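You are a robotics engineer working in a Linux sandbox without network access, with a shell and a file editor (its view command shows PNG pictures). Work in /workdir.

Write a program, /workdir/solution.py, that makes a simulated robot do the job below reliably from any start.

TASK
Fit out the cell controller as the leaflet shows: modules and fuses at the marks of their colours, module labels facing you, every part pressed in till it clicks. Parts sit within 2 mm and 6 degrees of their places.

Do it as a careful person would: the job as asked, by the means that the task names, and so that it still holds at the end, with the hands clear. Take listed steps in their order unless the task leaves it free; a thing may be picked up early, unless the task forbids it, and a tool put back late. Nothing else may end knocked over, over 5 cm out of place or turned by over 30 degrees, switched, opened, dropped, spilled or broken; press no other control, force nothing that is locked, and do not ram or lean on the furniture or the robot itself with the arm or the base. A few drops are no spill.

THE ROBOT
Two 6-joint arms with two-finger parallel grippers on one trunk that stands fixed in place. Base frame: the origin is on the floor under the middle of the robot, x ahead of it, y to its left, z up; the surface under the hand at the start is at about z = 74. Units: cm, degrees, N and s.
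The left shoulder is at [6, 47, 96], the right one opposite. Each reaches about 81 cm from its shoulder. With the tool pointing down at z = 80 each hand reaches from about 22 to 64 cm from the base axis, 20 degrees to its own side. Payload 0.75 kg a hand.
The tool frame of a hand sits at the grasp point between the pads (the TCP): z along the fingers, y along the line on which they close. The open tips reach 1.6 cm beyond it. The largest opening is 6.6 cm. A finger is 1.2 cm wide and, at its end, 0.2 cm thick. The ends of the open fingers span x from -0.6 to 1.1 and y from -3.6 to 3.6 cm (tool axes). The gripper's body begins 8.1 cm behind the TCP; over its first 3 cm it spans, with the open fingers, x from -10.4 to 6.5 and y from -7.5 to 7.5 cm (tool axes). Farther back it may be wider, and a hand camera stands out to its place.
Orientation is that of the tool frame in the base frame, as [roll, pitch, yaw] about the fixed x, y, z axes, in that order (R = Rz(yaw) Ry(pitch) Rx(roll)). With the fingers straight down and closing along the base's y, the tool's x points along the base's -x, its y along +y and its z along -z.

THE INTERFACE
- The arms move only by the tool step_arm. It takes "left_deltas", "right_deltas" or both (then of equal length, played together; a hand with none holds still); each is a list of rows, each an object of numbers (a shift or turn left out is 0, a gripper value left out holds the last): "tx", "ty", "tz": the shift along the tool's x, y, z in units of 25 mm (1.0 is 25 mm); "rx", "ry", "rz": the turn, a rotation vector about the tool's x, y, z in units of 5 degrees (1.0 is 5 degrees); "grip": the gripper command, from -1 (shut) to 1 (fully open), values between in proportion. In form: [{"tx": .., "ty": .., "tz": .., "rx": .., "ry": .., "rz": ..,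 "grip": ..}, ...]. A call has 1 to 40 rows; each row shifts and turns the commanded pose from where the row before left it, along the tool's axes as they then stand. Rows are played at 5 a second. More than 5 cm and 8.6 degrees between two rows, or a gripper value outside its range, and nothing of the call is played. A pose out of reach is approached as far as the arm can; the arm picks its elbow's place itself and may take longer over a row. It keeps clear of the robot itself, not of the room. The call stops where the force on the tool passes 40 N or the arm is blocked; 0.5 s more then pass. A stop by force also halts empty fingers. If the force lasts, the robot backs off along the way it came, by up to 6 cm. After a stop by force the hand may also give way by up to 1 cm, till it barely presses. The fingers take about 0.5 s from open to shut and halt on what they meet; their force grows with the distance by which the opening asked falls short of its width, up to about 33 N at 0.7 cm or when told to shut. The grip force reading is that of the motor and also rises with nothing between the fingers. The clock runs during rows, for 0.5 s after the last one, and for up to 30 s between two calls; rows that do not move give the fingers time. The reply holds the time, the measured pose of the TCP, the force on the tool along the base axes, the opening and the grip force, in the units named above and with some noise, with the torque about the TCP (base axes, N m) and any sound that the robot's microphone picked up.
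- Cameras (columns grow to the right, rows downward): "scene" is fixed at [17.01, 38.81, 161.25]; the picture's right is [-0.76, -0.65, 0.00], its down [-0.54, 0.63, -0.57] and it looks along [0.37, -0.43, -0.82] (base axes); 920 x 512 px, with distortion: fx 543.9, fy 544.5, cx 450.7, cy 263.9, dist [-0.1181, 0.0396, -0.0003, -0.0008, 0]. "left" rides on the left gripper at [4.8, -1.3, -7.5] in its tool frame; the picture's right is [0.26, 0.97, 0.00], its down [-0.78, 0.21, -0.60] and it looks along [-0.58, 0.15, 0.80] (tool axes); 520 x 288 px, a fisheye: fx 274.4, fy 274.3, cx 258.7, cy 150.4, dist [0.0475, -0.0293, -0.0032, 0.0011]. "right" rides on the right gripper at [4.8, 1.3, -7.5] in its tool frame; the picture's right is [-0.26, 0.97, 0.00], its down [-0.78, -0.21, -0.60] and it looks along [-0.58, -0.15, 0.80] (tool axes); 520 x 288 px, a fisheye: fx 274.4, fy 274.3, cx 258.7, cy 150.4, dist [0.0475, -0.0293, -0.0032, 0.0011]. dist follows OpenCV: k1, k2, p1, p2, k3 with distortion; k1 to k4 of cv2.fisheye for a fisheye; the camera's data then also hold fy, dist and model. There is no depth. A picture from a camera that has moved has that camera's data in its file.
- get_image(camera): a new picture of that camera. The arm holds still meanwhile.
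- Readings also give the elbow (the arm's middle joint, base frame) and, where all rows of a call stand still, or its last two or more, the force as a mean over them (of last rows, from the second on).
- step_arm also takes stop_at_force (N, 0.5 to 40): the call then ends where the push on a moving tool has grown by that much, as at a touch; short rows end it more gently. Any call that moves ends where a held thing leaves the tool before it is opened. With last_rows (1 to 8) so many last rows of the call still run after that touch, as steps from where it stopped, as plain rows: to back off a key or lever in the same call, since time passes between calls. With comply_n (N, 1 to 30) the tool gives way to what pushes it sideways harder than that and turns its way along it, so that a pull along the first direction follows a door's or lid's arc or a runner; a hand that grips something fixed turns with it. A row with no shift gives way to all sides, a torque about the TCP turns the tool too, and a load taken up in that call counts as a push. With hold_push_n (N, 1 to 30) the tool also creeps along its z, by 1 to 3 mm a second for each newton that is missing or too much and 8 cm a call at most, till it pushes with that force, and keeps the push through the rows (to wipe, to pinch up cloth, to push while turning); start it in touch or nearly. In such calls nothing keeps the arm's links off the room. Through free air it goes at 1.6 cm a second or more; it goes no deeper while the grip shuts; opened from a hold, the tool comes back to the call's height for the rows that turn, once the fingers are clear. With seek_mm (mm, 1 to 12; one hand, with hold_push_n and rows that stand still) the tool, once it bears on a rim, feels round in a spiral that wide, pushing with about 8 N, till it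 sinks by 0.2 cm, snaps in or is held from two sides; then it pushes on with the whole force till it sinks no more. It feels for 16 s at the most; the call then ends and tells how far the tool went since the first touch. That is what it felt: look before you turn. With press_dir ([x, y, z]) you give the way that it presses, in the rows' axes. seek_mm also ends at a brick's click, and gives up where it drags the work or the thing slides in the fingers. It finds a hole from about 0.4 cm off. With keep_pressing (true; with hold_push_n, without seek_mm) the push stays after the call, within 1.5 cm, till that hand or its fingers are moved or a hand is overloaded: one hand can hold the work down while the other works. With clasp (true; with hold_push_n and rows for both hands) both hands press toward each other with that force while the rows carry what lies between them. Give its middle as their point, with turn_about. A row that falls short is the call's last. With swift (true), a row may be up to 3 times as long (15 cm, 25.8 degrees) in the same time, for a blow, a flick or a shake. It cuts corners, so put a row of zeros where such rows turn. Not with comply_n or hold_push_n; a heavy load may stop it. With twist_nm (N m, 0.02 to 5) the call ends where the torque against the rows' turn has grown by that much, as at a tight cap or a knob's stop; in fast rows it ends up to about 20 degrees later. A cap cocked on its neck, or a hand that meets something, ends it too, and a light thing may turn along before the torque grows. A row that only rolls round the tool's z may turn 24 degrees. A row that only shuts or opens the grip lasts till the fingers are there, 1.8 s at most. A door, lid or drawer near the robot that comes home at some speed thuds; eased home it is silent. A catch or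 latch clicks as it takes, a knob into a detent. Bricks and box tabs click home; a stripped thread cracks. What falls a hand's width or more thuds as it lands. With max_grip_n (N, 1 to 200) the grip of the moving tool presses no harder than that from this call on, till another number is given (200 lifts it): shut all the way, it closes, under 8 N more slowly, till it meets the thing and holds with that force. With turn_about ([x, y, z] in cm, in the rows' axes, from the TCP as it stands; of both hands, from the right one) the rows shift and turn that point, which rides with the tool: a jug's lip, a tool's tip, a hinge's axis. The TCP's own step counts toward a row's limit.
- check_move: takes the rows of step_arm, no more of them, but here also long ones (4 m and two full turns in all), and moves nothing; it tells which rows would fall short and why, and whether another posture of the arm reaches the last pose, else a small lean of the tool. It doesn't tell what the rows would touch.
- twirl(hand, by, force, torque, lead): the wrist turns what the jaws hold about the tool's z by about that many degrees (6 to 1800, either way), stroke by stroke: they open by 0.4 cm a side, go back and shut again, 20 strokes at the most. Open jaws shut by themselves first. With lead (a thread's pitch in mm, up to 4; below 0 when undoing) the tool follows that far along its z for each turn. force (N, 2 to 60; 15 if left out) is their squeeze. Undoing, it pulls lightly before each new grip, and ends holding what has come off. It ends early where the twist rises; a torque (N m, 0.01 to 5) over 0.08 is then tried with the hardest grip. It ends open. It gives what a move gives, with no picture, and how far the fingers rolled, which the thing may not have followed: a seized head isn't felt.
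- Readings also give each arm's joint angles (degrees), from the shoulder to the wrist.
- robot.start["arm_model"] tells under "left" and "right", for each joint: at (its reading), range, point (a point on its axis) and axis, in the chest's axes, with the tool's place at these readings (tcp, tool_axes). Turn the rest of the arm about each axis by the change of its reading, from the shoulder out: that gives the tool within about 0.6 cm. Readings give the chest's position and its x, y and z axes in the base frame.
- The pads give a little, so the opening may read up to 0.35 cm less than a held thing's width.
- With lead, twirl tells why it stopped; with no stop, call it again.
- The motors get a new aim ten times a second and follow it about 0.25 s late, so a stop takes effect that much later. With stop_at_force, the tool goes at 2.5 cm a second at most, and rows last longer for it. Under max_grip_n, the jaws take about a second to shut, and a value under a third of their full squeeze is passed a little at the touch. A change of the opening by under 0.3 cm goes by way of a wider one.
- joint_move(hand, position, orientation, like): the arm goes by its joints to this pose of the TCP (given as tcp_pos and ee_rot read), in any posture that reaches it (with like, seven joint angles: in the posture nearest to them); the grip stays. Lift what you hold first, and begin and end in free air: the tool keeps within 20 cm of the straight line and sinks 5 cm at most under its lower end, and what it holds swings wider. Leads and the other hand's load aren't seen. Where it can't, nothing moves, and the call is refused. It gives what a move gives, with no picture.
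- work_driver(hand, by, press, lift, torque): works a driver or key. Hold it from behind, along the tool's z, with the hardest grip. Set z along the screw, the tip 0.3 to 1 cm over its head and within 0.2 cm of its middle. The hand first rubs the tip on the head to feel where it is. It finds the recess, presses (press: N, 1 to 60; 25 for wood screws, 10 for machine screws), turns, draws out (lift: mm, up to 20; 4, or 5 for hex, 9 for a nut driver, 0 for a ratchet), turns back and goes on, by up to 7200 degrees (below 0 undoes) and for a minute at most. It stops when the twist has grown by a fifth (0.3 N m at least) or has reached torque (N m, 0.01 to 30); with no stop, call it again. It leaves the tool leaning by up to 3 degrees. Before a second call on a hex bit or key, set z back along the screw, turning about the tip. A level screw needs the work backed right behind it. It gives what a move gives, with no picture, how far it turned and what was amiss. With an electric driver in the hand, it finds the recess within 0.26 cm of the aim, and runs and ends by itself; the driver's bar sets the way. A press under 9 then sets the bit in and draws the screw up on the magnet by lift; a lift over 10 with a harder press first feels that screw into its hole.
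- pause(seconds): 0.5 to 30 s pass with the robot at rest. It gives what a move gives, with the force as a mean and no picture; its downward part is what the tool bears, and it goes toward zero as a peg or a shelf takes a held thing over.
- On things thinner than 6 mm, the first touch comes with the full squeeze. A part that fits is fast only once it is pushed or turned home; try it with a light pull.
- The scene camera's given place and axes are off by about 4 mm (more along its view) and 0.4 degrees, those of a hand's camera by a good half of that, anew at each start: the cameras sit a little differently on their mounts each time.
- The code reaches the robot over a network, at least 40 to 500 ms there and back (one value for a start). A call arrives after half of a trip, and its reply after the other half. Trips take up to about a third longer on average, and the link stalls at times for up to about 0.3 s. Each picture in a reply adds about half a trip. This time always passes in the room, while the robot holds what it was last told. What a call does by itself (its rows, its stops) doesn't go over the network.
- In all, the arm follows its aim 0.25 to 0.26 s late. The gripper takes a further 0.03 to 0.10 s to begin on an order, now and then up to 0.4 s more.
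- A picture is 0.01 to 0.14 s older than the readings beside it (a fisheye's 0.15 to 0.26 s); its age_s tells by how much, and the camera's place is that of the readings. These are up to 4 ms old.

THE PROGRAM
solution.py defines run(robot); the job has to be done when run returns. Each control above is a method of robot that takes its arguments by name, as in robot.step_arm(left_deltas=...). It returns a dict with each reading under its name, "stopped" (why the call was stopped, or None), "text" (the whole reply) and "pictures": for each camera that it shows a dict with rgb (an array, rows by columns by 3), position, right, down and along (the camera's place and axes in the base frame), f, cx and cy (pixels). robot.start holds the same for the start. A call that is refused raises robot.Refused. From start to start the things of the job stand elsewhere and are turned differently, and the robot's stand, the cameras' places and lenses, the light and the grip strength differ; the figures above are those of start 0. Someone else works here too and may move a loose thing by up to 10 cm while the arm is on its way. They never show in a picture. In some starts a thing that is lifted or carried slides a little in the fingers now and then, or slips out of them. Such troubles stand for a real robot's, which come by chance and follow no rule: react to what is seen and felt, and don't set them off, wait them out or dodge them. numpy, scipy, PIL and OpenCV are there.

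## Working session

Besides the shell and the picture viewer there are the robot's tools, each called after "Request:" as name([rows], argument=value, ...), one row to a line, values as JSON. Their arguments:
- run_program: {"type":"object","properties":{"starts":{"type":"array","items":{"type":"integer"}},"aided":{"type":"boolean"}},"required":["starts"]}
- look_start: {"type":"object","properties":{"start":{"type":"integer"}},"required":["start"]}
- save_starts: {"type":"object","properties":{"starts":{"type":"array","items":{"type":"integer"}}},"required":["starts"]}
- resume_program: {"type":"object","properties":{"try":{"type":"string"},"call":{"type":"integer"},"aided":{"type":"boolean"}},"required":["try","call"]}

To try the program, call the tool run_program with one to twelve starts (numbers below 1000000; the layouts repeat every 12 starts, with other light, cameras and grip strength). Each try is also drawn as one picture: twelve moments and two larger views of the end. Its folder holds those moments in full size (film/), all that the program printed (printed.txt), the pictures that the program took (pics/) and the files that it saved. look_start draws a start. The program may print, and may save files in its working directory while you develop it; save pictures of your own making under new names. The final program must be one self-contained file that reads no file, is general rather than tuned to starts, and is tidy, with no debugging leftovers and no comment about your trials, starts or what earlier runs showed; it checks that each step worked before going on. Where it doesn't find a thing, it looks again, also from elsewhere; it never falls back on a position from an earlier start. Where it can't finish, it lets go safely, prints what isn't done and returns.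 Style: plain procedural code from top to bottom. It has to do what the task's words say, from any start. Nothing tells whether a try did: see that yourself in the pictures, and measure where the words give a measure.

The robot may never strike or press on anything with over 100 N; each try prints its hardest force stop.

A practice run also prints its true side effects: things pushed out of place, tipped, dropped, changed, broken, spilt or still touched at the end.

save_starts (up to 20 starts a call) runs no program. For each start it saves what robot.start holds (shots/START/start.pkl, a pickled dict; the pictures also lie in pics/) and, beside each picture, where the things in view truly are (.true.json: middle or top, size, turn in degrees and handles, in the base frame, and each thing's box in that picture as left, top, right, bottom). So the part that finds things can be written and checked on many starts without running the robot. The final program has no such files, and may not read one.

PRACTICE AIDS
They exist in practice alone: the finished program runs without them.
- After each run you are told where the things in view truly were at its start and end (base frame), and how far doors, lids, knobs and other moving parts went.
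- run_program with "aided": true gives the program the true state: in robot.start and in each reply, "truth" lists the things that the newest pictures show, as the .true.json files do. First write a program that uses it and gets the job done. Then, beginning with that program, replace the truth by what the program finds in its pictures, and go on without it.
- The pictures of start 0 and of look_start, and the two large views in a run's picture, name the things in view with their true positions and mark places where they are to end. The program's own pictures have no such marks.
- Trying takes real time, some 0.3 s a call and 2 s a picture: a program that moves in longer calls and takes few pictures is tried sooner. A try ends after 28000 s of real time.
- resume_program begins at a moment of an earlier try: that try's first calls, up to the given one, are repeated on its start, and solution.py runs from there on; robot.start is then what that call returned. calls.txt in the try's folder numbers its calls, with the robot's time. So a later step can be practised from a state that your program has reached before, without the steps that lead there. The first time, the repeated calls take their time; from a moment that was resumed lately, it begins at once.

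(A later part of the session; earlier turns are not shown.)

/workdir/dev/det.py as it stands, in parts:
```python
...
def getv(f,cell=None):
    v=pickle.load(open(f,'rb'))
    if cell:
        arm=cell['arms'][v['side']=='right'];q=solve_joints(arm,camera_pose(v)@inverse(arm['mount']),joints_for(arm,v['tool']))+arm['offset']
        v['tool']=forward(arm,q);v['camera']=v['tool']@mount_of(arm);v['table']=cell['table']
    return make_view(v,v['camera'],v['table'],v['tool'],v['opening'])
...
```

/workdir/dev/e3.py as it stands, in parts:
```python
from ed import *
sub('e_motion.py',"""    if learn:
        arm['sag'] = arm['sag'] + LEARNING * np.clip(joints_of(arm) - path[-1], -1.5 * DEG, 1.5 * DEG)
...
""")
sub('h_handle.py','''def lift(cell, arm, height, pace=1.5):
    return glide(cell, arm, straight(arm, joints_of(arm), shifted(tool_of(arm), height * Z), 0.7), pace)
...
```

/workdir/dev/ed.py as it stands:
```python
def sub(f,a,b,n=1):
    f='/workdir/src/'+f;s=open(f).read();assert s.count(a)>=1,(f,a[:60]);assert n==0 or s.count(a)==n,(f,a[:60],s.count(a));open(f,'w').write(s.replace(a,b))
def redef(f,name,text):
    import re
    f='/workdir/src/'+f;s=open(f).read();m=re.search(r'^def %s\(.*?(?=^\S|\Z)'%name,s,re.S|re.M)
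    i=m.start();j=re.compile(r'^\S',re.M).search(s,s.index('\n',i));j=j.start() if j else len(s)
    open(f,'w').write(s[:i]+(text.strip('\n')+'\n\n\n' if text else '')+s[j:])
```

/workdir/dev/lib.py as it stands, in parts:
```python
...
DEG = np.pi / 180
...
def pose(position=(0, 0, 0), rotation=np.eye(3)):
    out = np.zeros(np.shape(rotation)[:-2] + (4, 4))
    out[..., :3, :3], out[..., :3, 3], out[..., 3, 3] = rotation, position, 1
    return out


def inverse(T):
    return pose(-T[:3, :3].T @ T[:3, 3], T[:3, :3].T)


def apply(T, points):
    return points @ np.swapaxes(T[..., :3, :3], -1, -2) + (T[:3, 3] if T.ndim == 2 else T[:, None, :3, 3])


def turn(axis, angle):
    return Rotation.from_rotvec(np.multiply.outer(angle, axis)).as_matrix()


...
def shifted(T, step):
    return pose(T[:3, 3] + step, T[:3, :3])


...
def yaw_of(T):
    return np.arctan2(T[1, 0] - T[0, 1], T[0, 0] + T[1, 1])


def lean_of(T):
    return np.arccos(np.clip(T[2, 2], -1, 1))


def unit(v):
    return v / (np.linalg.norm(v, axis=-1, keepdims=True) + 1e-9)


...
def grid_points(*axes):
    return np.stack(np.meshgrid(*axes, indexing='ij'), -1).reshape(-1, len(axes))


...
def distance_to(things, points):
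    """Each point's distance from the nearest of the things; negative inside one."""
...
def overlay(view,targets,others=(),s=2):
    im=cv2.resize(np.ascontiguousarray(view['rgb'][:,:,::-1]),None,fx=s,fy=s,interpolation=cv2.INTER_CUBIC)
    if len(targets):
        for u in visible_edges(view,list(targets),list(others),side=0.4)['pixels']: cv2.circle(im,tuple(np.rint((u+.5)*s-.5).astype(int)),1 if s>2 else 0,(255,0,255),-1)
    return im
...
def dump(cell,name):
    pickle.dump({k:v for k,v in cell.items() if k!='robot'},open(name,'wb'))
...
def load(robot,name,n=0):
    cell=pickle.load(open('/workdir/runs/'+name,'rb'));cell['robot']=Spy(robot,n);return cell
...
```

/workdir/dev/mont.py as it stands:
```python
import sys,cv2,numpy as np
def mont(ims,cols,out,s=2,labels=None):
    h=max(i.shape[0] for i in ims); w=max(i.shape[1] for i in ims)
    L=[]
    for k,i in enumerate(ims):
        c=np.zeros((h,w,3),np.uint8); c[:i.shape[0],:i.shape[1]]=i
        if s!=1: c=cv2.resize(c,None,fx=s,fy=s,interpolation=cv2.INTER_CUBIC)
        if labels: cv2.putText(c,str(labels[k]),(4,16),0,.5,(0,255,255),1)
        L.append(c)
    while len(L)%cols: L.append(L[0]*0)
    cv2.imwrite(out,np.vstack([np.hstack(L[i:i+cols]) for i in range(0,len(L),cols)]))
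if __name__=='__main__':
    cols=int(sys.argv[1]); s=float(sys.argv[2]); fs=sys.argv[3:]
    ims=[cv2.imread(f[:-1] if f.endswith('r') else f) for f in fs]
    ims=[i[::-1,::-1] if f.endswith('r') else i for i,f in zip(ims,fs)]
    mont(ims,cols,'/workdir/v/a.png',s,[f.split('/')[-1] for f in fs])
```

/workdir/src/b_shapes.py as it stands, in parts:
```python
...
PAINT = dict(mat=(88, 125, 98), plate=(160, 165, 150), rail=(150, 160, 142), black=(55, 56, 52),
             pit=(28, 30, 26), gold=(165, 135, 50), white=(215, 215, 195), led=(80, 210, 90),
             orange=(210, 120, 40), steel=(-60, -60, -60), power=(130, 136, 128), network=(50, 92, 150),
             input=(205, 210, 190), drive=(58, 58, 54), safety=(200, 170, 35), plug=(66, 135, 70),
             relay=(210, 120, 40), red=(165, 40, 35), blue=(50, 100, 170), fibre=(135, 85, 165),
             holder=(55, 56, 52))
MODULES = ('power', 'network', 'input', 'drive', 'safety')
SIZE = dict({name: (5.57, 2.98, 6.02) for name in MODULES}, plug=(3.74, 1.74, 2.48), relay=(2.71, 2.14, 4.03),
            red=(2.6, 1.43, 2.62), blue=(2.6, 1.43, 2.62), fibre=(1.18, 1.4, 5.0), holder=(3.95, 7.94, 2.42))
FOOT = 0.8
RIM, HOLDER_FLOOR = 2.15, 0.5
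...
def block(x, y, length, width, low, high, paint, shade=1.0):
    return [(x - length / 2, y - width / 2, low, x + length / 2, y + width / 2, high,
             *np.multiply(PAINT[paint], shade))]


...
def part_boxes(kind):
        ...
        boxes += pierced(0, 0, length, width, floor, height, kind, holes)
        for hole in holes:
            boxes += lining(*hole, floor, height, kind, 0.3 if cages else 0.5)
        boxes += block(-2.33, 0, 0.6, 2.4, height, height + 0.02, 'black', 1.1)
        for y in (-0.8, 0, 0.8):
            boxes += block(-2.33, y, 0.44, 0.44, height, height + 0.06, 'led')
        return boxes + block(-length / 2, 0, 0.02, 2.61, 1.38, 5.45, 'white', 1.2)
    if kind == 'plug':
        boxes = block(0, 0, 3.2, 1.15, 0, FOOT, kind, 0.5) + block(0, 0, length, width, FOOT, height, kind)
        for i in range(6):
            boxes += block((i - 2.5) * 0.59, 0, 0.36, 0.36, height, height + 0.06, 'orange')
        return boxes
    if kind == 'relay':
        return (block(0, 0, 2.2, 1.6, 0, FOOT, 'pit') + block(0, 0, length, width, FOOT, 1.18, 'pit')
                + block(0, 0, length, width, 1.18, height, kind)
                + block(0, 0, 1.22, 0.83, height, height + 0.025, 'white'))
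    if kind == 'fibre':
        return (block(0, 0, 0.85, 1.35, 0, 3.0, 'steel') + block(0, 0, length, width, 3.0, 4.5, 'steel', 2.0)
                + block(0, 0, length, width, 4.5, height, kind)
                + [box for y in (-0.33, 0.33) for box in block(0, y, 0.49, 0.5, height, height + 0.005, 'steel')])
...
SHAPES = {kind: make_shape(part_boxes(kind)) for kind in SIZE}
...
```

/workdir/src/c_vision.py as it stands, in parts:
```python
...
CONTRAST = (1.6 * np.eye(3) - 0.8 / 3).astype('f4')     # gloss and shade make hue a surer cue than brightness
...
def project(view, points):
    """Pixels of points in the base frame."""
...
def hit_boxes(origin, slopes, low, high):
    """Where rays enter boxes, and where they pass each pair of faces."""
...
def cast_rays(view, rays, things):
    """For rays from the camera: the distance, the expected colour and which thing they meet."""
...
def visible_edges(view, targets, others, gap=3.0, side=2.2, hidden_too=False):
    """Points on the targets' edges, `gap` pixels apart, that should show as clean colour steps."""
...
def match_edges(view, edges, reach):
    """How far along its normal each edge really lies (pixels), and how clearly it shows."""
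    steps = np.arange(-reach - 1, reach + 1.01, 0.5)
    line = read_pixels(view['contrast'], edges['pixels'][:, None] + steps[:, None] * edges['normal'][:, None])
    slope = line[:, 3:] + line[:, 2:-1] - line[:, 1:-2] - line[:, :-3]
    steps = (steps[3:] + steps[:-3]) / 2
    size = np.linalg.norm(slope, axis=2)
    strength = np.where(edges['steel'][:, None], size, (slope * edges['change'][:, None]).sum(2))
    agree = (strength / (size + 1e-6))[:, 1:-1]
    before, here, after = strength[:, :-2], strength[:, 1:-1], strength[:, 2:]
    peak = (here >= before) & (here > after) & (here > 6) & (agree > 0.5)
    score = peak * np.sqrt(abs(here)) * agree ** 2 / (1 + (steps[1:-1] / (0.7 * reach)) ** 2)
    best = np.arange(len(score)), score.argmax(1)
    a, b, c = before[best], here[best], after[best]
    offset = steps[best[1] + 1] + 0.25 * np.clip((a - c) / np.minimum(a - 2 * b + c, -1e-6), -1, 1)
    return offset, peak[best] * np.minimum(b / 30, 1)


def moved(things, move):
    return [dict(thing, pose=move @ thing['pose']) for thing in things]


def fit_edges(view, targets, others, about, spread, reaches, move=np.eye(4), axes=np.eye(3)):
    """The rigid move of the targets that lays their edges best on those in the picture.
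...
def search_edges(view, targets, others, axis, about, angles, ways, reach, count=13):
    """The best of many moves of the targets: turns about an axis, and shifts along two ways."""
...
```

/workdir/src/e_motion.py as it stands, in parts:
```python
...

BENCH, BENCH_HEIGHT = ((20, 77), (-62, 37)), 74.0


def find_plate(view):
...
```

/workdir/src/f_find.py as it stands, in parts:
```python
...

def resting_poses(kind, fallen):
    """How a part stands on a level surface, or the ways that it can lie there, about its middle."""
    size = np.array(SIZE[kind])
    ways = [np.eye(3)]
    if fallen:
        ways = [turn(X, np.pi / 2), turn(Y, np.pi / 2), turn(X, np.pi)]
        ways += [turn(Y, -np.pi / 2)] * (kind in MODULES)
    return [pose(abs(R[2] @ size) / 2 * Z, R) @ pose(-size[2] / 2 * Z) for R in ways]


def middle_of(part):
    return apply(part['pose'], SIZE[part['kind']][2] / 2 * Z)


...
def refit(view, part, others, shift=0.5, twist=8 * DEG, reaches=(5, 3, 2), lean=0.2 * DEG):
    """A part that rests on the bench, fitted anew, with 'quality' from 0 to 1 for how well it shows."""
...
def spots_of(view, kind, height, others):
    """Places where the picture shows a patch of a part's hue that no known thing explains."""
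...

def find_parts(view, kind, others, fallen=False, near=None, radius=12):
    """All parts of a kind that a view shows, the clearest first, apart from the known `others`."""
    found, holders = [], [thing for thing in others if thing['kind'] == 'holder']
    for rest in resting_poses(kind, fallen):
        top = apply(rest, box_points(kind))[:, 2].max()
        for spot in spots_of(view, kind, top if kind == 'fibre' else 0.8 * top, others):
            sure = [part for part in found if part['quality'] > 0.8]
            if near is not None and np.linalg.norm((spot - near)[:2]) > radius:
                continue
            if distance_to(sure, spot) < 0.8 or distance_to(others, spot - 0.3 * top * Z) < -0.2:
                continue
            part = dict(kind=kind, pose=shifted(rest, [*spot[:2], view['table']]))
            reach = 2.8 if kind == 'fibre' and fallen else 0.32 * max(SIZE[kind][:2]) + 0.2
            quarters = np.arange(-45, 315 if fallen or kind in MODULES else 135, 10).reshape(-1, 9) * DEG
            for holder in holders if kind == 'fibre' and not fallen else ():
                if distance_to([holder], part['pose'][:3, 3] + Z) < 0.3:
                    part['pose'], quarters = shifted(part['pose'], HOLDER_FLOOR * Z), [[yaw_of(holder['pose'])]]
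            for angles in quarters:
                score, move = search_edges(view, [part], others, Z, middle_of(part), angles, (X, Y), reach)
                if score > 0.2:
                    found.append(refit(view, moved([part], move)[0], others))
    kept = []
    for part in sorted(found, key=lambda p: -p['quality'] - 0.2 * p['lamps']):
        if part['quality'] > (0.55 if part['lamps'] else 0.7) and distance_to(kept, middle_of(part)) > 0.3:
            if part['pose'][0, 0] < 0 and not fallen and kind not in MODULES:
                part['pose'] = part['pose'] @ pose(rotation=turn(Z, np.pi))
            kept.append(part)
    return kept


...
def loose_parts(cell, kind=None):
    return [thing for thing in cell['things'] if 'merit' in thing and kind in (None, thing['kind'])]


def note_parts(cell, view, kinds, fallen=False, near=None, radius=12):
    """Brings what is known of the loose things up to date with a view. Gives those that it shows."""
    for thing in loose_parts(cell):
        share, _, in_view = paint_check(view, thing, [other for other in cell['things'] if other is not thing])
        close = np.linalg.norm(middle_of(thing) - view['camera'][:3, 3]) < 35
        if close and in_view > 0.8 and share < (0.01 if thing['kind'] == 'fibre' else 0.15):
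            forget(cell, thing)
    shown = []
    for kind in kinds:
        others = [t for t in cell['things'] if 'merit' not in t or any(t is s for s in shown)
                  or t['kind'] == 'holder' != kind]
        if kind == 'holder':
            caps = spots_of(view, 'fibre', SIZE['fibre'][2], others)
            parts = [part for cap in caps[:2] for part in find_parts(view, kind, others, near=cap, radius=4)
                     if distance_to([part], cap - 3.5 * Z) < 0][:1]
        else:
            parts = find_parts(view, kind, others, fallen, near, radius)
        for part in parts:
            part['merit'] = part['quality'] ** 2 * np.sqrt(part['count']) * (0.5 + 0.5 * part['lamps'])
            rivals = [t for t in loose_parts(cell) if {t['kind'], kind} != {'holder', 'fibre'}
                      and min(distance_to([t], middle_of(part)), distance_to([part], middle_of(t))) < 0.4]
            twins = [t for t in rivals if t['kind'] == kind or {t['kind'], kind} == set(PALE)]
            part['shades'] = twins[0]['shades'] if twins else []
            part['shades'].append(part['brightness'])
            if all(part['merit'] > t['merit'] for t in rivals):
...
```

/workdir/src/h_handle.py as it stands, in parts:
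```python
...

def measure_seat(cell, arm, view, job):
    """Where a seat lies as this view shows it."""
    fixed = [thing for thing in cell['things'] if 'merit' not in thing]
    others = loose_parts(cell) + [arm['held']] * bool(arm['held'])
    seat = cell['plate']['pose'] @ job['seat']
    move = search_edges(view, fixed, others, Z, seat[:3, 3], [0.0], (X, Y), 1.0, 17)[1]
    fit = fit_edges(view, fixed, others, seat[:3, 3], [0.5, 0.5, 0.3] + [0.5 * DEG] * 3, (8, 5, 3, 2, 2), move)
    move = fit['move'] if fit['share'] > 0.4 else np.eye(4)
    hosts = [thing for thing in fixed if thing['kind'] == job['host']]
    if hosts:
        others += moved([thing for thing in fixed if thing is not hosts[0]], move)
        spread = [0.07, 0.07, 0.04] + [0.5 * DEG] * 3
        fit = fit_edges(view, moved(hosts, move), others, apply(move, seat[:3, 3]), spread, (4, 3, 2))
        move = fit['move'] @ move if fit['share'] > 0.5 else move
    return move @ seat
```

```bash
cd /workdir/dev; python3 - <<'EOF'
from ed import sub,redef
sub('b_shapes.py',"""        boxes = block(0, 0, 3.2, 1.15, 0, FOOT, kind, 0.5) + block(0, 0, length, width, FOOT, height, kind)
        for i in range(6):
            boxes += block((i - 2.5) * 0.59, 0, 0.36, 0.36, height, height + 0.06, 'orange')
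""","""        boxes = block(0, 0, 3.2, 1.15, 0, FOOT, kind, 0.85) + block(0, 0, length, width, FOOT, height, kind)
        for x in (np.arange(6) - 2.5) * 0.59:
            boxes += block(x, 0, 0.36, 0.36, height, height + 0.06, 'orange')
            boxes += [box for y in (-0.53, 0.53) for box in block(x, y, 0.37, 0.37, height, height + 0.005, 'black')]
""")
redef('h_handle.py','measure_seat','''
def measure_seat(cell, arm, view, job):
    """Where a seat lies as this view shows it."""
    seat = cell['plate']['pose'] @ job['seat']
    others = loose_parts(cell) + [arm['held']] * bool(arm['held'])
    move = plate_offset(cell, view, seat[:3, 3], others)
    hosts = [thing for thing in fixed_things(cell) if thing['kind'] == job['host']]
    if hosts:
        others += moved([thing for thing in fixed_things(cell) if thing is not hosts[0]], move)
        spread = [0.07, 0.07, 0.04] + [0.5 * DEG] * 3
        fit = fit_edges(view, moved(hosts, move), others, apply(move, seat[:3, 3]), spread, (4, 3, 2))
        move = fit['move'] @ move if fit['share'] > 0.5 else move
    return move @ seat
''')
sub('f_find.py',"def note_parts(","""def fixed_things(cell):
    return [thing for thing in cell['things'] if 'merit' not in thing]


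def plate_offset(cell, view, about, others):
    \"\"\"The small move that takes the backplane, and all that is fitted to it, to where a view shows it.\"\"\"
    move = search_edges(view, fixed_things(cell), others, Z, about, [0.0], (X, Y), 1.0, 17)[1]
    fit = fit_edges(view, fixed_things(cell), others, about, [0.5, 0.5, 0.3] + [0.5 * DEG] * 3, (8, 5, 3, 2, 2), move)
    return fit['move'] if fit['share'] > 0.4 and fit['count'] > 40 else np.eye(4)


def note_parts(""")
EOF
cat > ../src/f_findfallen.py <<'EOF'
# ---------------------------------------------------------------- finding a part that has fallen

SIDES = np.array([unit(point) for point in grid_points(*[np.linspace(-1, 1, 6)] * 3) if abs(point).max() > 0.9])
FLIPS = turn(np.eye(3), np.pi)


def looks_of(rgb):
    """Brightness and two measures of hue, each in units of how much it varies on one paint."""
    r, g, b = np.moveaxis(rgb, -1, 0)
    top = np.maximum(np.maximum(r, g), b) + 25
    return np.stack([np.log(top + 35) / 0.24, (r - g) / top / 0.11, (r + g - 2 * b) / top / 0.2], -1).astype('f4')


def edge_maps(image, blur):
    """For twelve directions, how clearly an edge runs that way at each pixel, from 0 to 1."""
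    image = cv2.GaussianBlur(image, (0, 0), blur)
    u, v = cv2.Sobel(image, -1, 1, 0) / 8, cv2.Sobel(image, -1, 0, 1) / 8
    uu, uv, vv = ((a * b).sum(2, keepdims=True) for a, b in ((u, u), (u, v), (v, v)))
    doubled, size = np.arange(12, dtype='f4') * np.pi / 6, np.sqrt(uu + vv) * blur
    aligned = np.maximum((vv - uu) * np.cos(doubled) - 2 * uv * np.sin(doubled), 0) / (uu + vv + 1e-6)
    return aligned ** 2 * size / (size + 5)


def compare_with_known(cell, view):
    """Lines a view up with the backplane, and marks the colours and edges in it that no known thing explains."""
    camera = inverse(plate_offset(cell, view, cell['plate']['pose'][:3, 3], loose_parts(cell))) @ view['camera']
    view, (rows, columns) = dict(view, camera=camera), view['open'].shape
    lens = np.array([[view['f'], 0, view['cx']], [0, view['fy'], view['cy']], [0, 0, 1]])
    pixels = grid_points(np.arange(rows), np.arange(columns))[None, :, ::-1].astype(float)
    flat = cv2.fisheye.undistortPoints(pixels, lens, np.array(view['dist'], float))[0]
    rays = unit(np.c_[flat, np.ones(len(flat))]) @ camera[:3, :3].T
    cast = [cast_rays(view, some, cell['things']) for some in np.array_split(rays, 40)]
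    depth, colour = (abs(np.concatenate([each[i] for each in cast])).astype('f4') for i in (0, 1))
    ends = camera[:3, 3] + rays * depth[:, None]
    foreign = ((distance_to(cell['zones'].values(), ends) < 0) | (ends[:, 1] > OWN_SIDE)).reshape(rows, columns)
    colour, near = colour.reshape(rows, columns, 3), np.ones((5, 5))
    seen, expected = looks_of(view['image']), looks_of(colour)
    off = np.maximum(np.maximum(cv2.erode(expected, near) - seen, seen - cv2.dilate(expected, near)), 0)
    view['looks'] = np.dstack([seen, np.minimum(np.log1p((off * off).sum(2)), np.where(foreign, 0.3, 9))])
    view['depth'] = cv2.dilate(depth.reshape(rows, columns), near) * view['open']
    edges = [edge_maps(view['contrast'], blur) - 0.35 for blur in (2.5, 1.0)]
    view['edges'] = [np.minimum(each, each * (1 - edge_maps(colour @ CONTRAST, blur)))
                     for each, blur in zip(edges, (2.5, 1.5))]
    return view


def look_up(view, points):
    """The row and the column that show each point, and whether it lies before all known things."""
    column, row = np.moveaxis(np.rint(project(view, points)).astype(int), -1, 0)
    row, column = np.clip(row, 0, view['open'].shape[0] - 1), np.clip(column, 0, view['open'].shape[1] - 1)
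    return row, column, np.linalg.norm(points - view['camera'][:3, 3], axis=-1) < view['depth'][row, column] + 0.3


def skin_of(kind, fineness):
    """Points spread over a part's skin, about its middle, with their areas along their normals and their colours."""
    shape, size, rows = SHAPES[kind], np.array(SIZE[kind]), []
    for normal in (X, Y, Z, -X, -Y, -Z):
        counts = np.where(normal == 0, np.ceil(fineness * size / size.prod() ** (1 / 3)), 1)
        starts = (grid_points(*((np.arange(n) + 0.5) / n - 0.5 for n in counts)) + normal) * size
        normals = np.tile(normal, (len(starts), 1))
        enter = hit_boxes(starts[:, None] + size[2] / 2 * Z, 1 / (1e-9 - normals), shape['low'], shape['high'])[0]
        depth = np.minimum(enter.min(1, keepdims=True), abs(normal @ size) / 2 + 0.9)
        area = size.prod() / abs(normal @ size) / len(starts)
        row = np.c_[starts - depth * normal, area * normals, shape['colour'][enter.argmin(1)]]
        rows.append(row[np.isfinite(enter.min(1))])
    return np.hsplit(np.vstack(rows), 3)


def outlines_of(view, kind, count=70):
    """For each of the SIDES, points on the edges that show from there: place, axis and length."""
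    spot, outlines = apply(view['camera'], 25 * Z), []
    for side in SIDES:
        R = Rotation.align_vectors([-view['camera'][:3, 2]], [side])[0].as_matrix()
        part = dict(kind=kind, pose=pose(spot, R) @ pose(-SIZE[kind][2] / 2 * Z))
        edges = visible_edges(dict(view, table=0), [part], [], 1.0, 1.0, hidden_too=True)
        i = np.linspace(0, len(edges['points']) - 1, count).astype(int)
        outlines.append(np.c_[(edges['points'][i] - spot) @ R, abs(edges['tangent'][i] @ R).argmax(1),
                              np.full(count, 0.1 * len(edges['points']) / count)])
    return np.array(outlines)


def evidence(views, skin, outlines, places, turns, level):
    """How much better the views are explained with a part at each of many poses: in colours, and in edges."""
    axes = np.swapaxes(turns, 1, 2)
    points, normals, steel = skin[0] @ axes + places[:, None], skin[1] @ axes, skin[2][:, 0] < 0
    expected = looks_of(abs(skin[2]) * (0.65 + 0.35 * unit(normals)[..., 2:]))
    colours, edges = np.zeros((2, len(places)))
    for view in views:
        sight = unit(view['camera'][:3, 3] - places)[:, None]
        area = (normals * sight).sum(-1)
        i, j = np.nonzero(area > 0)
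        row, column, shown = look_up(view, points[i, j])
        seen = view['looks'][row, column]
        off = (seen[:, :3] - expected[i, j]) ** 2
        misfit = np.log1p(np.where(steel[j], 0.7, off[:, 0]) + off[:, 1] + off[:, 2])
        colours += np.bincount(i, area[i, j] * shown * (seen[:, 3] - misfit + 0.25), len(places))
        outline = outlines[((sight @ turns)[:, 0] @ SIDES.T).argmax(1)]
        ways = project(view, places[:, None] + 0.1 * axes) - project(view, places[:, None])
        ways = np.rint(np.arctan2(ways[..., 1], ways[..., 0]) * 12 / np.pi).astype(int) % 12
        row, column, shown = look_up(view, outline[..., :3] @ axes + places[:, None])
        clarity = view['edges'][level][row, column, np.take_along_axis(ways, outline[..., 3].astype(int), 1)]
        edges += (clarity * shown * outline[..., 4]).sum(1)
    return colours, edges


def likely_places(cell, views, kind, near, count):
    """Points in free space where the views show a part's paint and no known thing explains that."""
    points = grid_points(*(np.arange(low, high, 0.6) for low, high in BENCH), cell['table'] + np.arange(0.7, 11, 0.8))
    gain = -0.03 * np.linalg.norm((points - near)[:, :2], axis=1)
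    paints = looks_of(np.multiply.outer([0.6, 1.0], PAINT[kind]))
    width = 5 if kind == 'fibre' else int(8 * min(SIZE[kind]))
    for view in views:
        misfit = np.log1p(((view['looks'][..., None, :3] - paints) ** 2).sum(-1).min(-1))
        row, column, shown = look_up(view, points)
        gain += shown * cv2.blur(np.clip(view['looks'][..., 3] - misfit, -0.2, 1.5), (width, width))[row, column]
    gain[distance_to([*cell['things'], *cell['zones'].values()], points) < 0] = -np.inf
    places = []
    for _ in range(count):
        places.append(points[gain.argmax()])
        gain[np.linalg.norm(points - places[-1], axis=1) < 0.5 * max(SIZE[kind]) + 0.7] = -np.inf
    return places


def best_pose_near(cell, views, kind, outlines, spot):
    """Tries many poses of a part round a spot, and ever smaller changes of the best. Gives the score and the part."""
    size, random = max(SIZE[kind]), np.random.default_rng(0)
    rests = np.array([rest[:3, :3] for rest in resting_poses(kind)[:1] * 3 + resting_poses(kind)])
    turns = np.r_[Rotation.random(3000, random_state=0).as_matrix(),
                  turn(Z, random.uniform(0, 2 * np.pi, 1000)) @ random.choice(rests, 1000)]
    places = spot + random.normal(size=(len(turns), 3)) * (0.3 if kind == 'fibre' else 0.2 * size)
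    places -= (kind == 'fibre') * 2.2 * turns[..., 2]
    skins, things = [skin_of(kind, 5), skin_of(kind, 10)], [t for t in cell['things'] if distance_to([t], spot) < 6]
    for keep, tries, step in ((4000, 1, 0), (400, 4, 1), (300, 5, 0.8), (200, 8, 0.7), (150, 10, 0.6), (100, 16, 0.5),
                              (100, 16, 0.4), (60, 12, 0.3), (40, 16, 0.25), (25, 24, 0.2), (12, 40, 0.12), (6, 60, 0.07)):
        level = int(keep < 100)
        if keep == 60:
            places[48:60], turns[48:60] = np.repeat(places[:4], 3, 0), (turns[:4, None] @ FLIPS).reshape(-1, 3, 3)
        change = step * random.normal(size=(keep, tries, 6)) * np.linspace(0, 1.3, tries)[:, None] ** 0.5
        places = (places[:keep, None] + 0.12 * size * change[..., :3]).reshape(-1, 3)
        turns = turn(change[..., 3:].reshape(-1, 3), 18 * DEG) @ np.repeat(turns[:keep], tries, 0)
        colours, edges = evidence(views, skins[level], outlines, places, turns, level)
        points = apply(pose(places, turns), skins[0][0][::5])
        buried = -np.minimum(distance_to(things, points), points[..., 2] - cell['table'] + 0.3) - 0.25
        score = (colours + 1.5 * edges) / len(views) - size ** 2 * np.maximum(buried, 0).mean(1)
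        best = score.reshape(keep, tries).argmax(1) + tries * np.arange(keep)
        best = best[np.argsort(-score[best])]
        places, turns, score, edges = places[best], turns[best], score[best], edges[best]
    return score[0], dict(kind=kind, pose=pose(places[0], turns[0]) @ pose(-SIZE[kind][2] / 2 * Z), edges=edges[0]/len(views))


def find_fallen(cell, views, kind, near, count):
    """The part, in any pose, that explains the views best, and its score."""
    views = [compare_with_known(cell, view) for view in views]
    outlines = outlines_of(views[0], kind)
    return sorted((best_pose_near(cell, views, kind, outlines, spot)
                for spot in likely_places(cell, views, kind, near, count)), key=lambda pair: -pair[0])


EOF
python3 - <<'EOF'
from ed import sub,redef
sub('e_motion.py',"BENCH, BENCH_HEIGHT = ((20, 77), (-62, 37)), 74.0\n","BENCH, BENCH_HEIGHT = ((20, 77), (-62, 37)), 74.0\nOWN_SIDE = 30.5     # the line on the bench beyond which the neighbour's things lie\n")
redef('f_find.py','resting_poses','''
def resting_poses(kind):
    """The ways that a part can rest on a level surface, about its middle, standing upright first."""
    size = np.array(SIZE[kind])
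    ways = [np.eye(3), *turn(X, np.array([90, -90, 180]) * DEG), *turn(Y, np.array([90, -90]) * DEG)]
    return [pose(abs(R[2] @ size) / 2 * Z, R) @ pose(-size[2] / 2 * Z) for R in ways]
''')
redef('f_find.py','find_parts','''
def find_parts(view, kind, others, near=None, radius=12):
    """All standing parts of a kind that a view shows, the clearest first, apart from the known `others`."""
    found, top, holders = [], SIZE[kind][2], [thing for thing in others if thing['kind'] == 'holder']
    for spot in spots_of(view, kind, top if kind == 'fibre' else 0.8 * top, others):
        sure = [part for part in found if part['quality'] > 0.8]
        if near is not None and np.linalg.norm((spot - near)[:2]) > radius:
            continue
        if distance_to(sure, spot) < 0.8 or distance_to(others, spot - 0.3 * top * Z) < -0.2:
            continue
        part, reach = dict(kind=kind, pose=pose([*spot[:2], view['table']])), 0.32 * max(SIZE[kind][:2]) + 0.2
        quarters = np.arange(-45, 315 if kind in MODULES else 135, 10).reshape(-1, 9) * DEG
        for holder in holders if kind == 'fibre' else ():
            if distance_to([holder], part['pose'][:3, 3] + Z) < 0.3:
                part['pose'], quarters = shifted(part['pose'], HOLDER_FLOOR * Z), [[yaw_of(holder['pose'])]]
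        for angles in quarters:
            score, move = search_edges(view, [part], others, Z, middle_of(part), angles, (X, Y), reach)
            if score > 0.2:
                found.append(refit(view, moved([part], move)[0], others))
    kept = []
    for part in sorted(found, key=lambda p: -p['quality'] - 0.2 * p['lamps']):
        if part['quality'] > (0.55 if part['lamps'] else 0.7) and distance_to(kept, middle_of(part)) > 0.3:
            if part['pose'][0, 0] < 0 and kind not in MODULES:
                part['pose'] = part['pose'] @ pose(rotation=turn(Z, np.pi))
            kept.append(part)
    return kept
''')
sub('f_find.py',"def note_parts(cell, view, kinds, fallen=False, near=None, radius=12):","def note_parts(cell, view, kinds, near=None):")
sub('f_find.py',"parts = find_parts(view, kind, others, fallen, near, radius)","parts = find_parts(view, kind, others, near)")
EOF
cd ..; mv src/f_find.py src/f_find0.py; sed -i "s/f='\/workdir\/src\/'+f;/f='\/workdir\/src\/'+f.replace('f_find.py','f_find0.py');/" dev/ed.py; ls src; ./mk.sh tr; cd dev
cat > perch.py <<'EOF'
from det import *
cv2.setNumThreads(1)
def prep(c, extra=()):
    cell=pickle.load(open(c['cell'],'rb'));V=[getv(f) for f in c['views']]
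    cell['things']+=list(extra)
    return cell,V
C=pickle.load(open('drops.pkl','rb'))
def series(run):
    extra=[];out={}
    for i,c in enumerate(C):
        if c['run']!=run: continue
        if ONLY and i not in ONLY: extra+=OLD[i][1];out[i]=OLD[i];continue
        cell,V=prep(c,extra);t=time.time();F=find_fallen(cell,V,c['kind'],c['near'],3);dt=time.time()-t
        T=c['truth'];R=[];good=[]
        for s,p in F:
            p['merit']=1;d=np.linalg.norm(middle_of(p)-T['centre']);R.append(f"{s:.1f} e{p['edges']:.1f} d{d:.1f} t{lean_of(p['pose'])/DEG:.0f}")
            if d<1.5 and not good: good=[p]
        p=F[0][1];ok=np.linalg.norm(middle_of(p)-T['centre'])<1.1 and abs(lean_of(p['pose'])/DEG-T['tilt'])<12
        print(i,'ok ' if ok else 'BAD',c['kind'],'tilt',T['tilt'],' | '.join(R),f'{dt:.0f}s',flush=True)
        extra+=good;out[i]=F,good
    return out
if __name__=='__main__':
    ONLY=list(map(int,sys.argv[1:]));OLD=pickle.load(open('perch.pkl','rb'))
    R={}
    for o in Pool(2).map(series,sorted({c['run'] for c in C}),1): R.update(o)
    pickle.dump(R,open('perch.pkl','wb'))
EOF
export OMP_NUM_THREADS=1 OPENBLAS_NUM_THREADS=1; python3 h1.py | grep plug; time python3 perch.py | sort -n > perch.txt; grep -c ok perch.txt; grep -E "BAD|fibre|plug|blue|drive|power|input|network" perch.txt
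```

```text
a_head.py
b_shapes.py
c_vision.py
d_kin.py
e_motion.py
f_find0.py
f_findfallen.py
g_plan.py
h_handle.py
i_insert.py
j_main.py
plug 72 share [0.68 0.89 0.94] rms [0.75 0.69 0.68] tilt 0.7
70
0 ok  fibre tilt 89 5.6 e2.8 d0.6 t87 | -0.8 e-0.1 d10.7 t156 | -0.9 e-0.1 d10.7 t159 9s
1 ok  fibre tilt 89 12.9 e5.6 d0.6 t92 | 8.8 e4.1 d1.4 t81 | -1.9 e-0.6 d13.7 t173 9s
2 ok  plug tilt 0 18.9 e3.8 d0.5 t1 | 18.5 e3.7 d0.5 t2 | 18.4 e3.7 d0.6 t4 8s
3 ok  plug tilt 127 27.5 e1.6 d0.6 t134 | 27.4 e1.5 d0.6 t124 | 27.4 e1.6 d0.6 t130 9s
4 ok  plug tilt 90 18.1 e2.4 d0.7 t96 | 17.8 e2.5 d0.7 t101 | 17.7 e2.3 d0.6 t95 9s
5 ok  plug tilt 0 13.8 e1.1 d0.7 t3 | 13.3 e0.7 d0.7 t1 | 13.1 e1.2 d1.2 t167 8s
10 ok  blue tilt 90 11.1 e2.8 d0.7 t92 | 11.1 e2.8 d0.7 t94 | 8.7 e1.7 d1.0 t101 9s
11 ok  fibre tilt 87 15.6 e4.4 d0.3 t83 | 15.5 e4.4 d0.3 t82 | 14.9 e4.1 d0.5 t88 10s
12 ok  fibre tilt 87 7.8 e4.2 d0.2 t85 | 5.6 e2.8 d0.4 t91 | 2.2 e0.7 d10.6 t108 10s
13 BAD plug tilt 90 6.1 e1.8 d0.5 t112 | 4.7 e1.2 d1.5 t110 | 2.8 e0.9 d6.4 t93 8s
14 ok  plug tilt 0 13.2 e2.7 d0.3 t4 | 9.5 e1.4 d0.4 t164 | 3.7 e-0.1 d2.3 t155 9s
15 ok  plug tilt 0 18.0 e3.2 d0.4 t8 | 17.8 e2.6 d0.4 t3 | 8.2 e0.2 d2.0 t169 9s
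16 ok  plug tilt 115 28.7 e3.1 d0.5 t117 | 28.5 e2.9 d0.5 t117 | 27.7 e2.9 d0.2 t111 9s
21 ok  blue tilt 90 15.0 e3.2 d0.6 t95 | 13.3 e2.7 d0.9 t94 | 7.2 e1.3 d2.9 t101 8s
22 ok  fibre tilt 133 2.8 e1.4 d0.9 t133 | 1.4 e0.5 d5.9 t127 | 0.1 e0.3 d8.4 t162 9s
23 ok  fibre tilt 89 5.2 e3.2 d0.8 t89 | -1.2 e-0.4 d8.1 t158 | -1.5 e-0.4 d11.0 t156 9s
24 ok  plug tilt 0 13.8 e3.1 d0.9 t1 | 12.7 e2.2 d0.8 t1 | 9.4 e1.0 d0.7 t13 9s
25 ok  plug tilt 90 20.1 e3.8 d0.5 t98 | 19.9 e3.9 d0.5 t98 | 6.5 e-0.2 d2.3 t103 8s
26 ok  plug tilt 9 16.7 e2.5 d0.9 t12 | 15.2 e2.0 d1.0 t17 | 13.5 e1.2 d1.0 t170 9s
27 ok  plug tilt 0 15.4 e1.3 d0.8 t8 | 12.5 e0.2 d1.0 t170 | 4.0 e-1.1 d2.8 t110 8s
32 ok  blue tilt 90 14.6 e3.4 d0.6 t86 | 14.5 e3.4 d0.6 t88 | 11.5 e2.5 d0.9 t86 8s
33 ok  fibre tilt 89 10.5 e3.4 d0.4 t86 | 7.5 e1.1 d0.3 t88 | 2.4 e-0.6 d3.4 t168 9s
34 ok  fibre tilt 93 12.3 e5.1 d0.6 t82 | 12.0 e5.0 d0.6 t75 | 7.3 e2.9 d1.9 t65 8s
35 ok  plug tilt 132 31.5 e1.7 d0.4 t134 | 31.2 e1.5 d0.2 t128 | 31.1 e1.5 d0.3 t128 9s
36 ok  plug tilt 30 15.7 e1.5 d0.4 t28 | 15.1 e1.5 d0.4 t32 | 13.1 e0.6 d0.6 t143 9s
37 BAD plug tilt 31 22.6 e1.7 d0.3 t149 | 22.6 e1.8 d0.8 t153 | 21.3 e1.2 d0.8 t138 8s
38 ok  plug tilt 24 18.0 e1.6 d0.7 t24 | 17.3 e2.0 d0.8 t31 | 16.6 e1.2 d1.0 t156 7s
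43 ok  blue tilt 90 12.0 e4.9 d0.7 t87 | 11.7 e4.7 d0.7 t74 | 11.2 e4.6 d1.0 t87 8s
44 ok  network tilt 21 43.1 e3.4 d0.6 t15 | 41.8 e1.8 d0.9 t14 | 41.3 e2.0 d0.8 t18 9s
45 ok  input tilt 0 24.0 e9.9 d0.3 t2 | 20.1 e7.5 d0.6 t8 | 19.1 e6.0 d0.6 t8 9s
46 BAD drive tilt 18 19.2 e-0.0 d1.2 t17 | 18.7 e0.8 d0.4 t19 | 15.8 e-1.7 d3.5 t93 9s
51 ok  blue tilt 141 6.6 e2.4 d0.2 t137 | 2.5 e-0.0 d11.6 t32 | 2.1 e-0.2 d11.7 t19 8s
52 BAD power tilt 0 13.4 e4.4 d1.1 t14 | 12.8 e4.6 d0.8 t6 | 7.6 e1.3 d1.0 t14 8s
53 BAD network tilt 180 11.3 e1.6 d1.2 t174 | 11.0 e1.2 d0.9 t174 | 8.6 e2.0 d0.8 t12 9s
54 ok  drive tilt 0 19.0 e1.5 d0.5 t9 | 15.2 e0.9 d1.2 t7 | 10.4 e-0.8 d2.5 t126 9s
59 BAD blue tilt 90 8.6 e3.4 d0.6 t78 | 8.6 e3.3 d0.7 t76 | 5.6 e2.3 d1.8 t81 7s
60 ok  fibre tilt 87 10.2 e3.3 d0.8 t85 | 9.5 e2.8 d0.8 t76 | 3.0 e-1.1 d2.1 t113 9s
61 ok  fibre tilt 89 2.6 e2.2 d0.8 t90 | -0.1 e-0.4 d4.5 t167 | -0.7 e-0.4 d7.7 t172 9s
62 ok  plug tilt 90 31.5 e2.2 d0.8 t96 | 31.1 e2.2 d0.8 t93 | 31.1 e1.6 d0.8 t108 8s
63 BAD plug tilt 27 19.1 e0.5 d0.5 t155 | 18.7 e0.2 d0.5 t149 | 18.5 e-0.1 d0.4 t155 9s
64 ok  plug tilt 30 19.7 e1.3 d0.8 t32 | 19.2 e1.7 d0.9 t144 | 18.6 e1.1 d1.0 t138 8s
65 ok  plug tilt 0 19.0 e2.9 d0.8 t3 | 17.1 e1.9 d0.7 t3 | 10.7 e-0.8 d0.7 t65 8s
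70 ok  blue tilt 180 4.8 e2.2 d0.8 t177 | 1.9 e1.7 d1.4 t172 | -8.1 e-1.5 d4.4 t108 8s
71 ok  network tilt 3 30.9 e6.2 d0.3 t2 | 30.2 e6.1 d0.4 t5 | 22.8 e4.1 d1.3 t16 9s
72 BAD input tilt 4 30.5 e0.3 d22.9 t79 | 28.9 e1.1 d21.4 t141 | 8.7 e-0.4 d2.3 t144 8s
77 ok  blue tilt 121 8.9 e2.2 d0.6 t111 | 8.8 e2.2 d0.7 t116 | 0.6 e-0.6 d1.9 t78 8s
real	5m32.510s
user	10m15.860s
sys	0m13.315s
```

```bash
cd /workdir/dev; cat > pv.py <<'EOF'
from perch import *
from mont import mont
R=pickle.load(open('perch.pkl','rb'));ims=[];lab=[]
for i in map(int,sys.argv[1:]):
    c=C[i];cell,V=prep(c)
    for v in V:
        v=compare_with_known(cell,v);ims.append(overlay(v,[p for s,p in R[i][0][:1]],[],1));lab.append(i)
mont(ims,3,'/workdir/v/a.png',1,lab)
EOF
rm -f ../v/a.png; python3 pv.py 72 52 46 53
```

```text
(no output)
```

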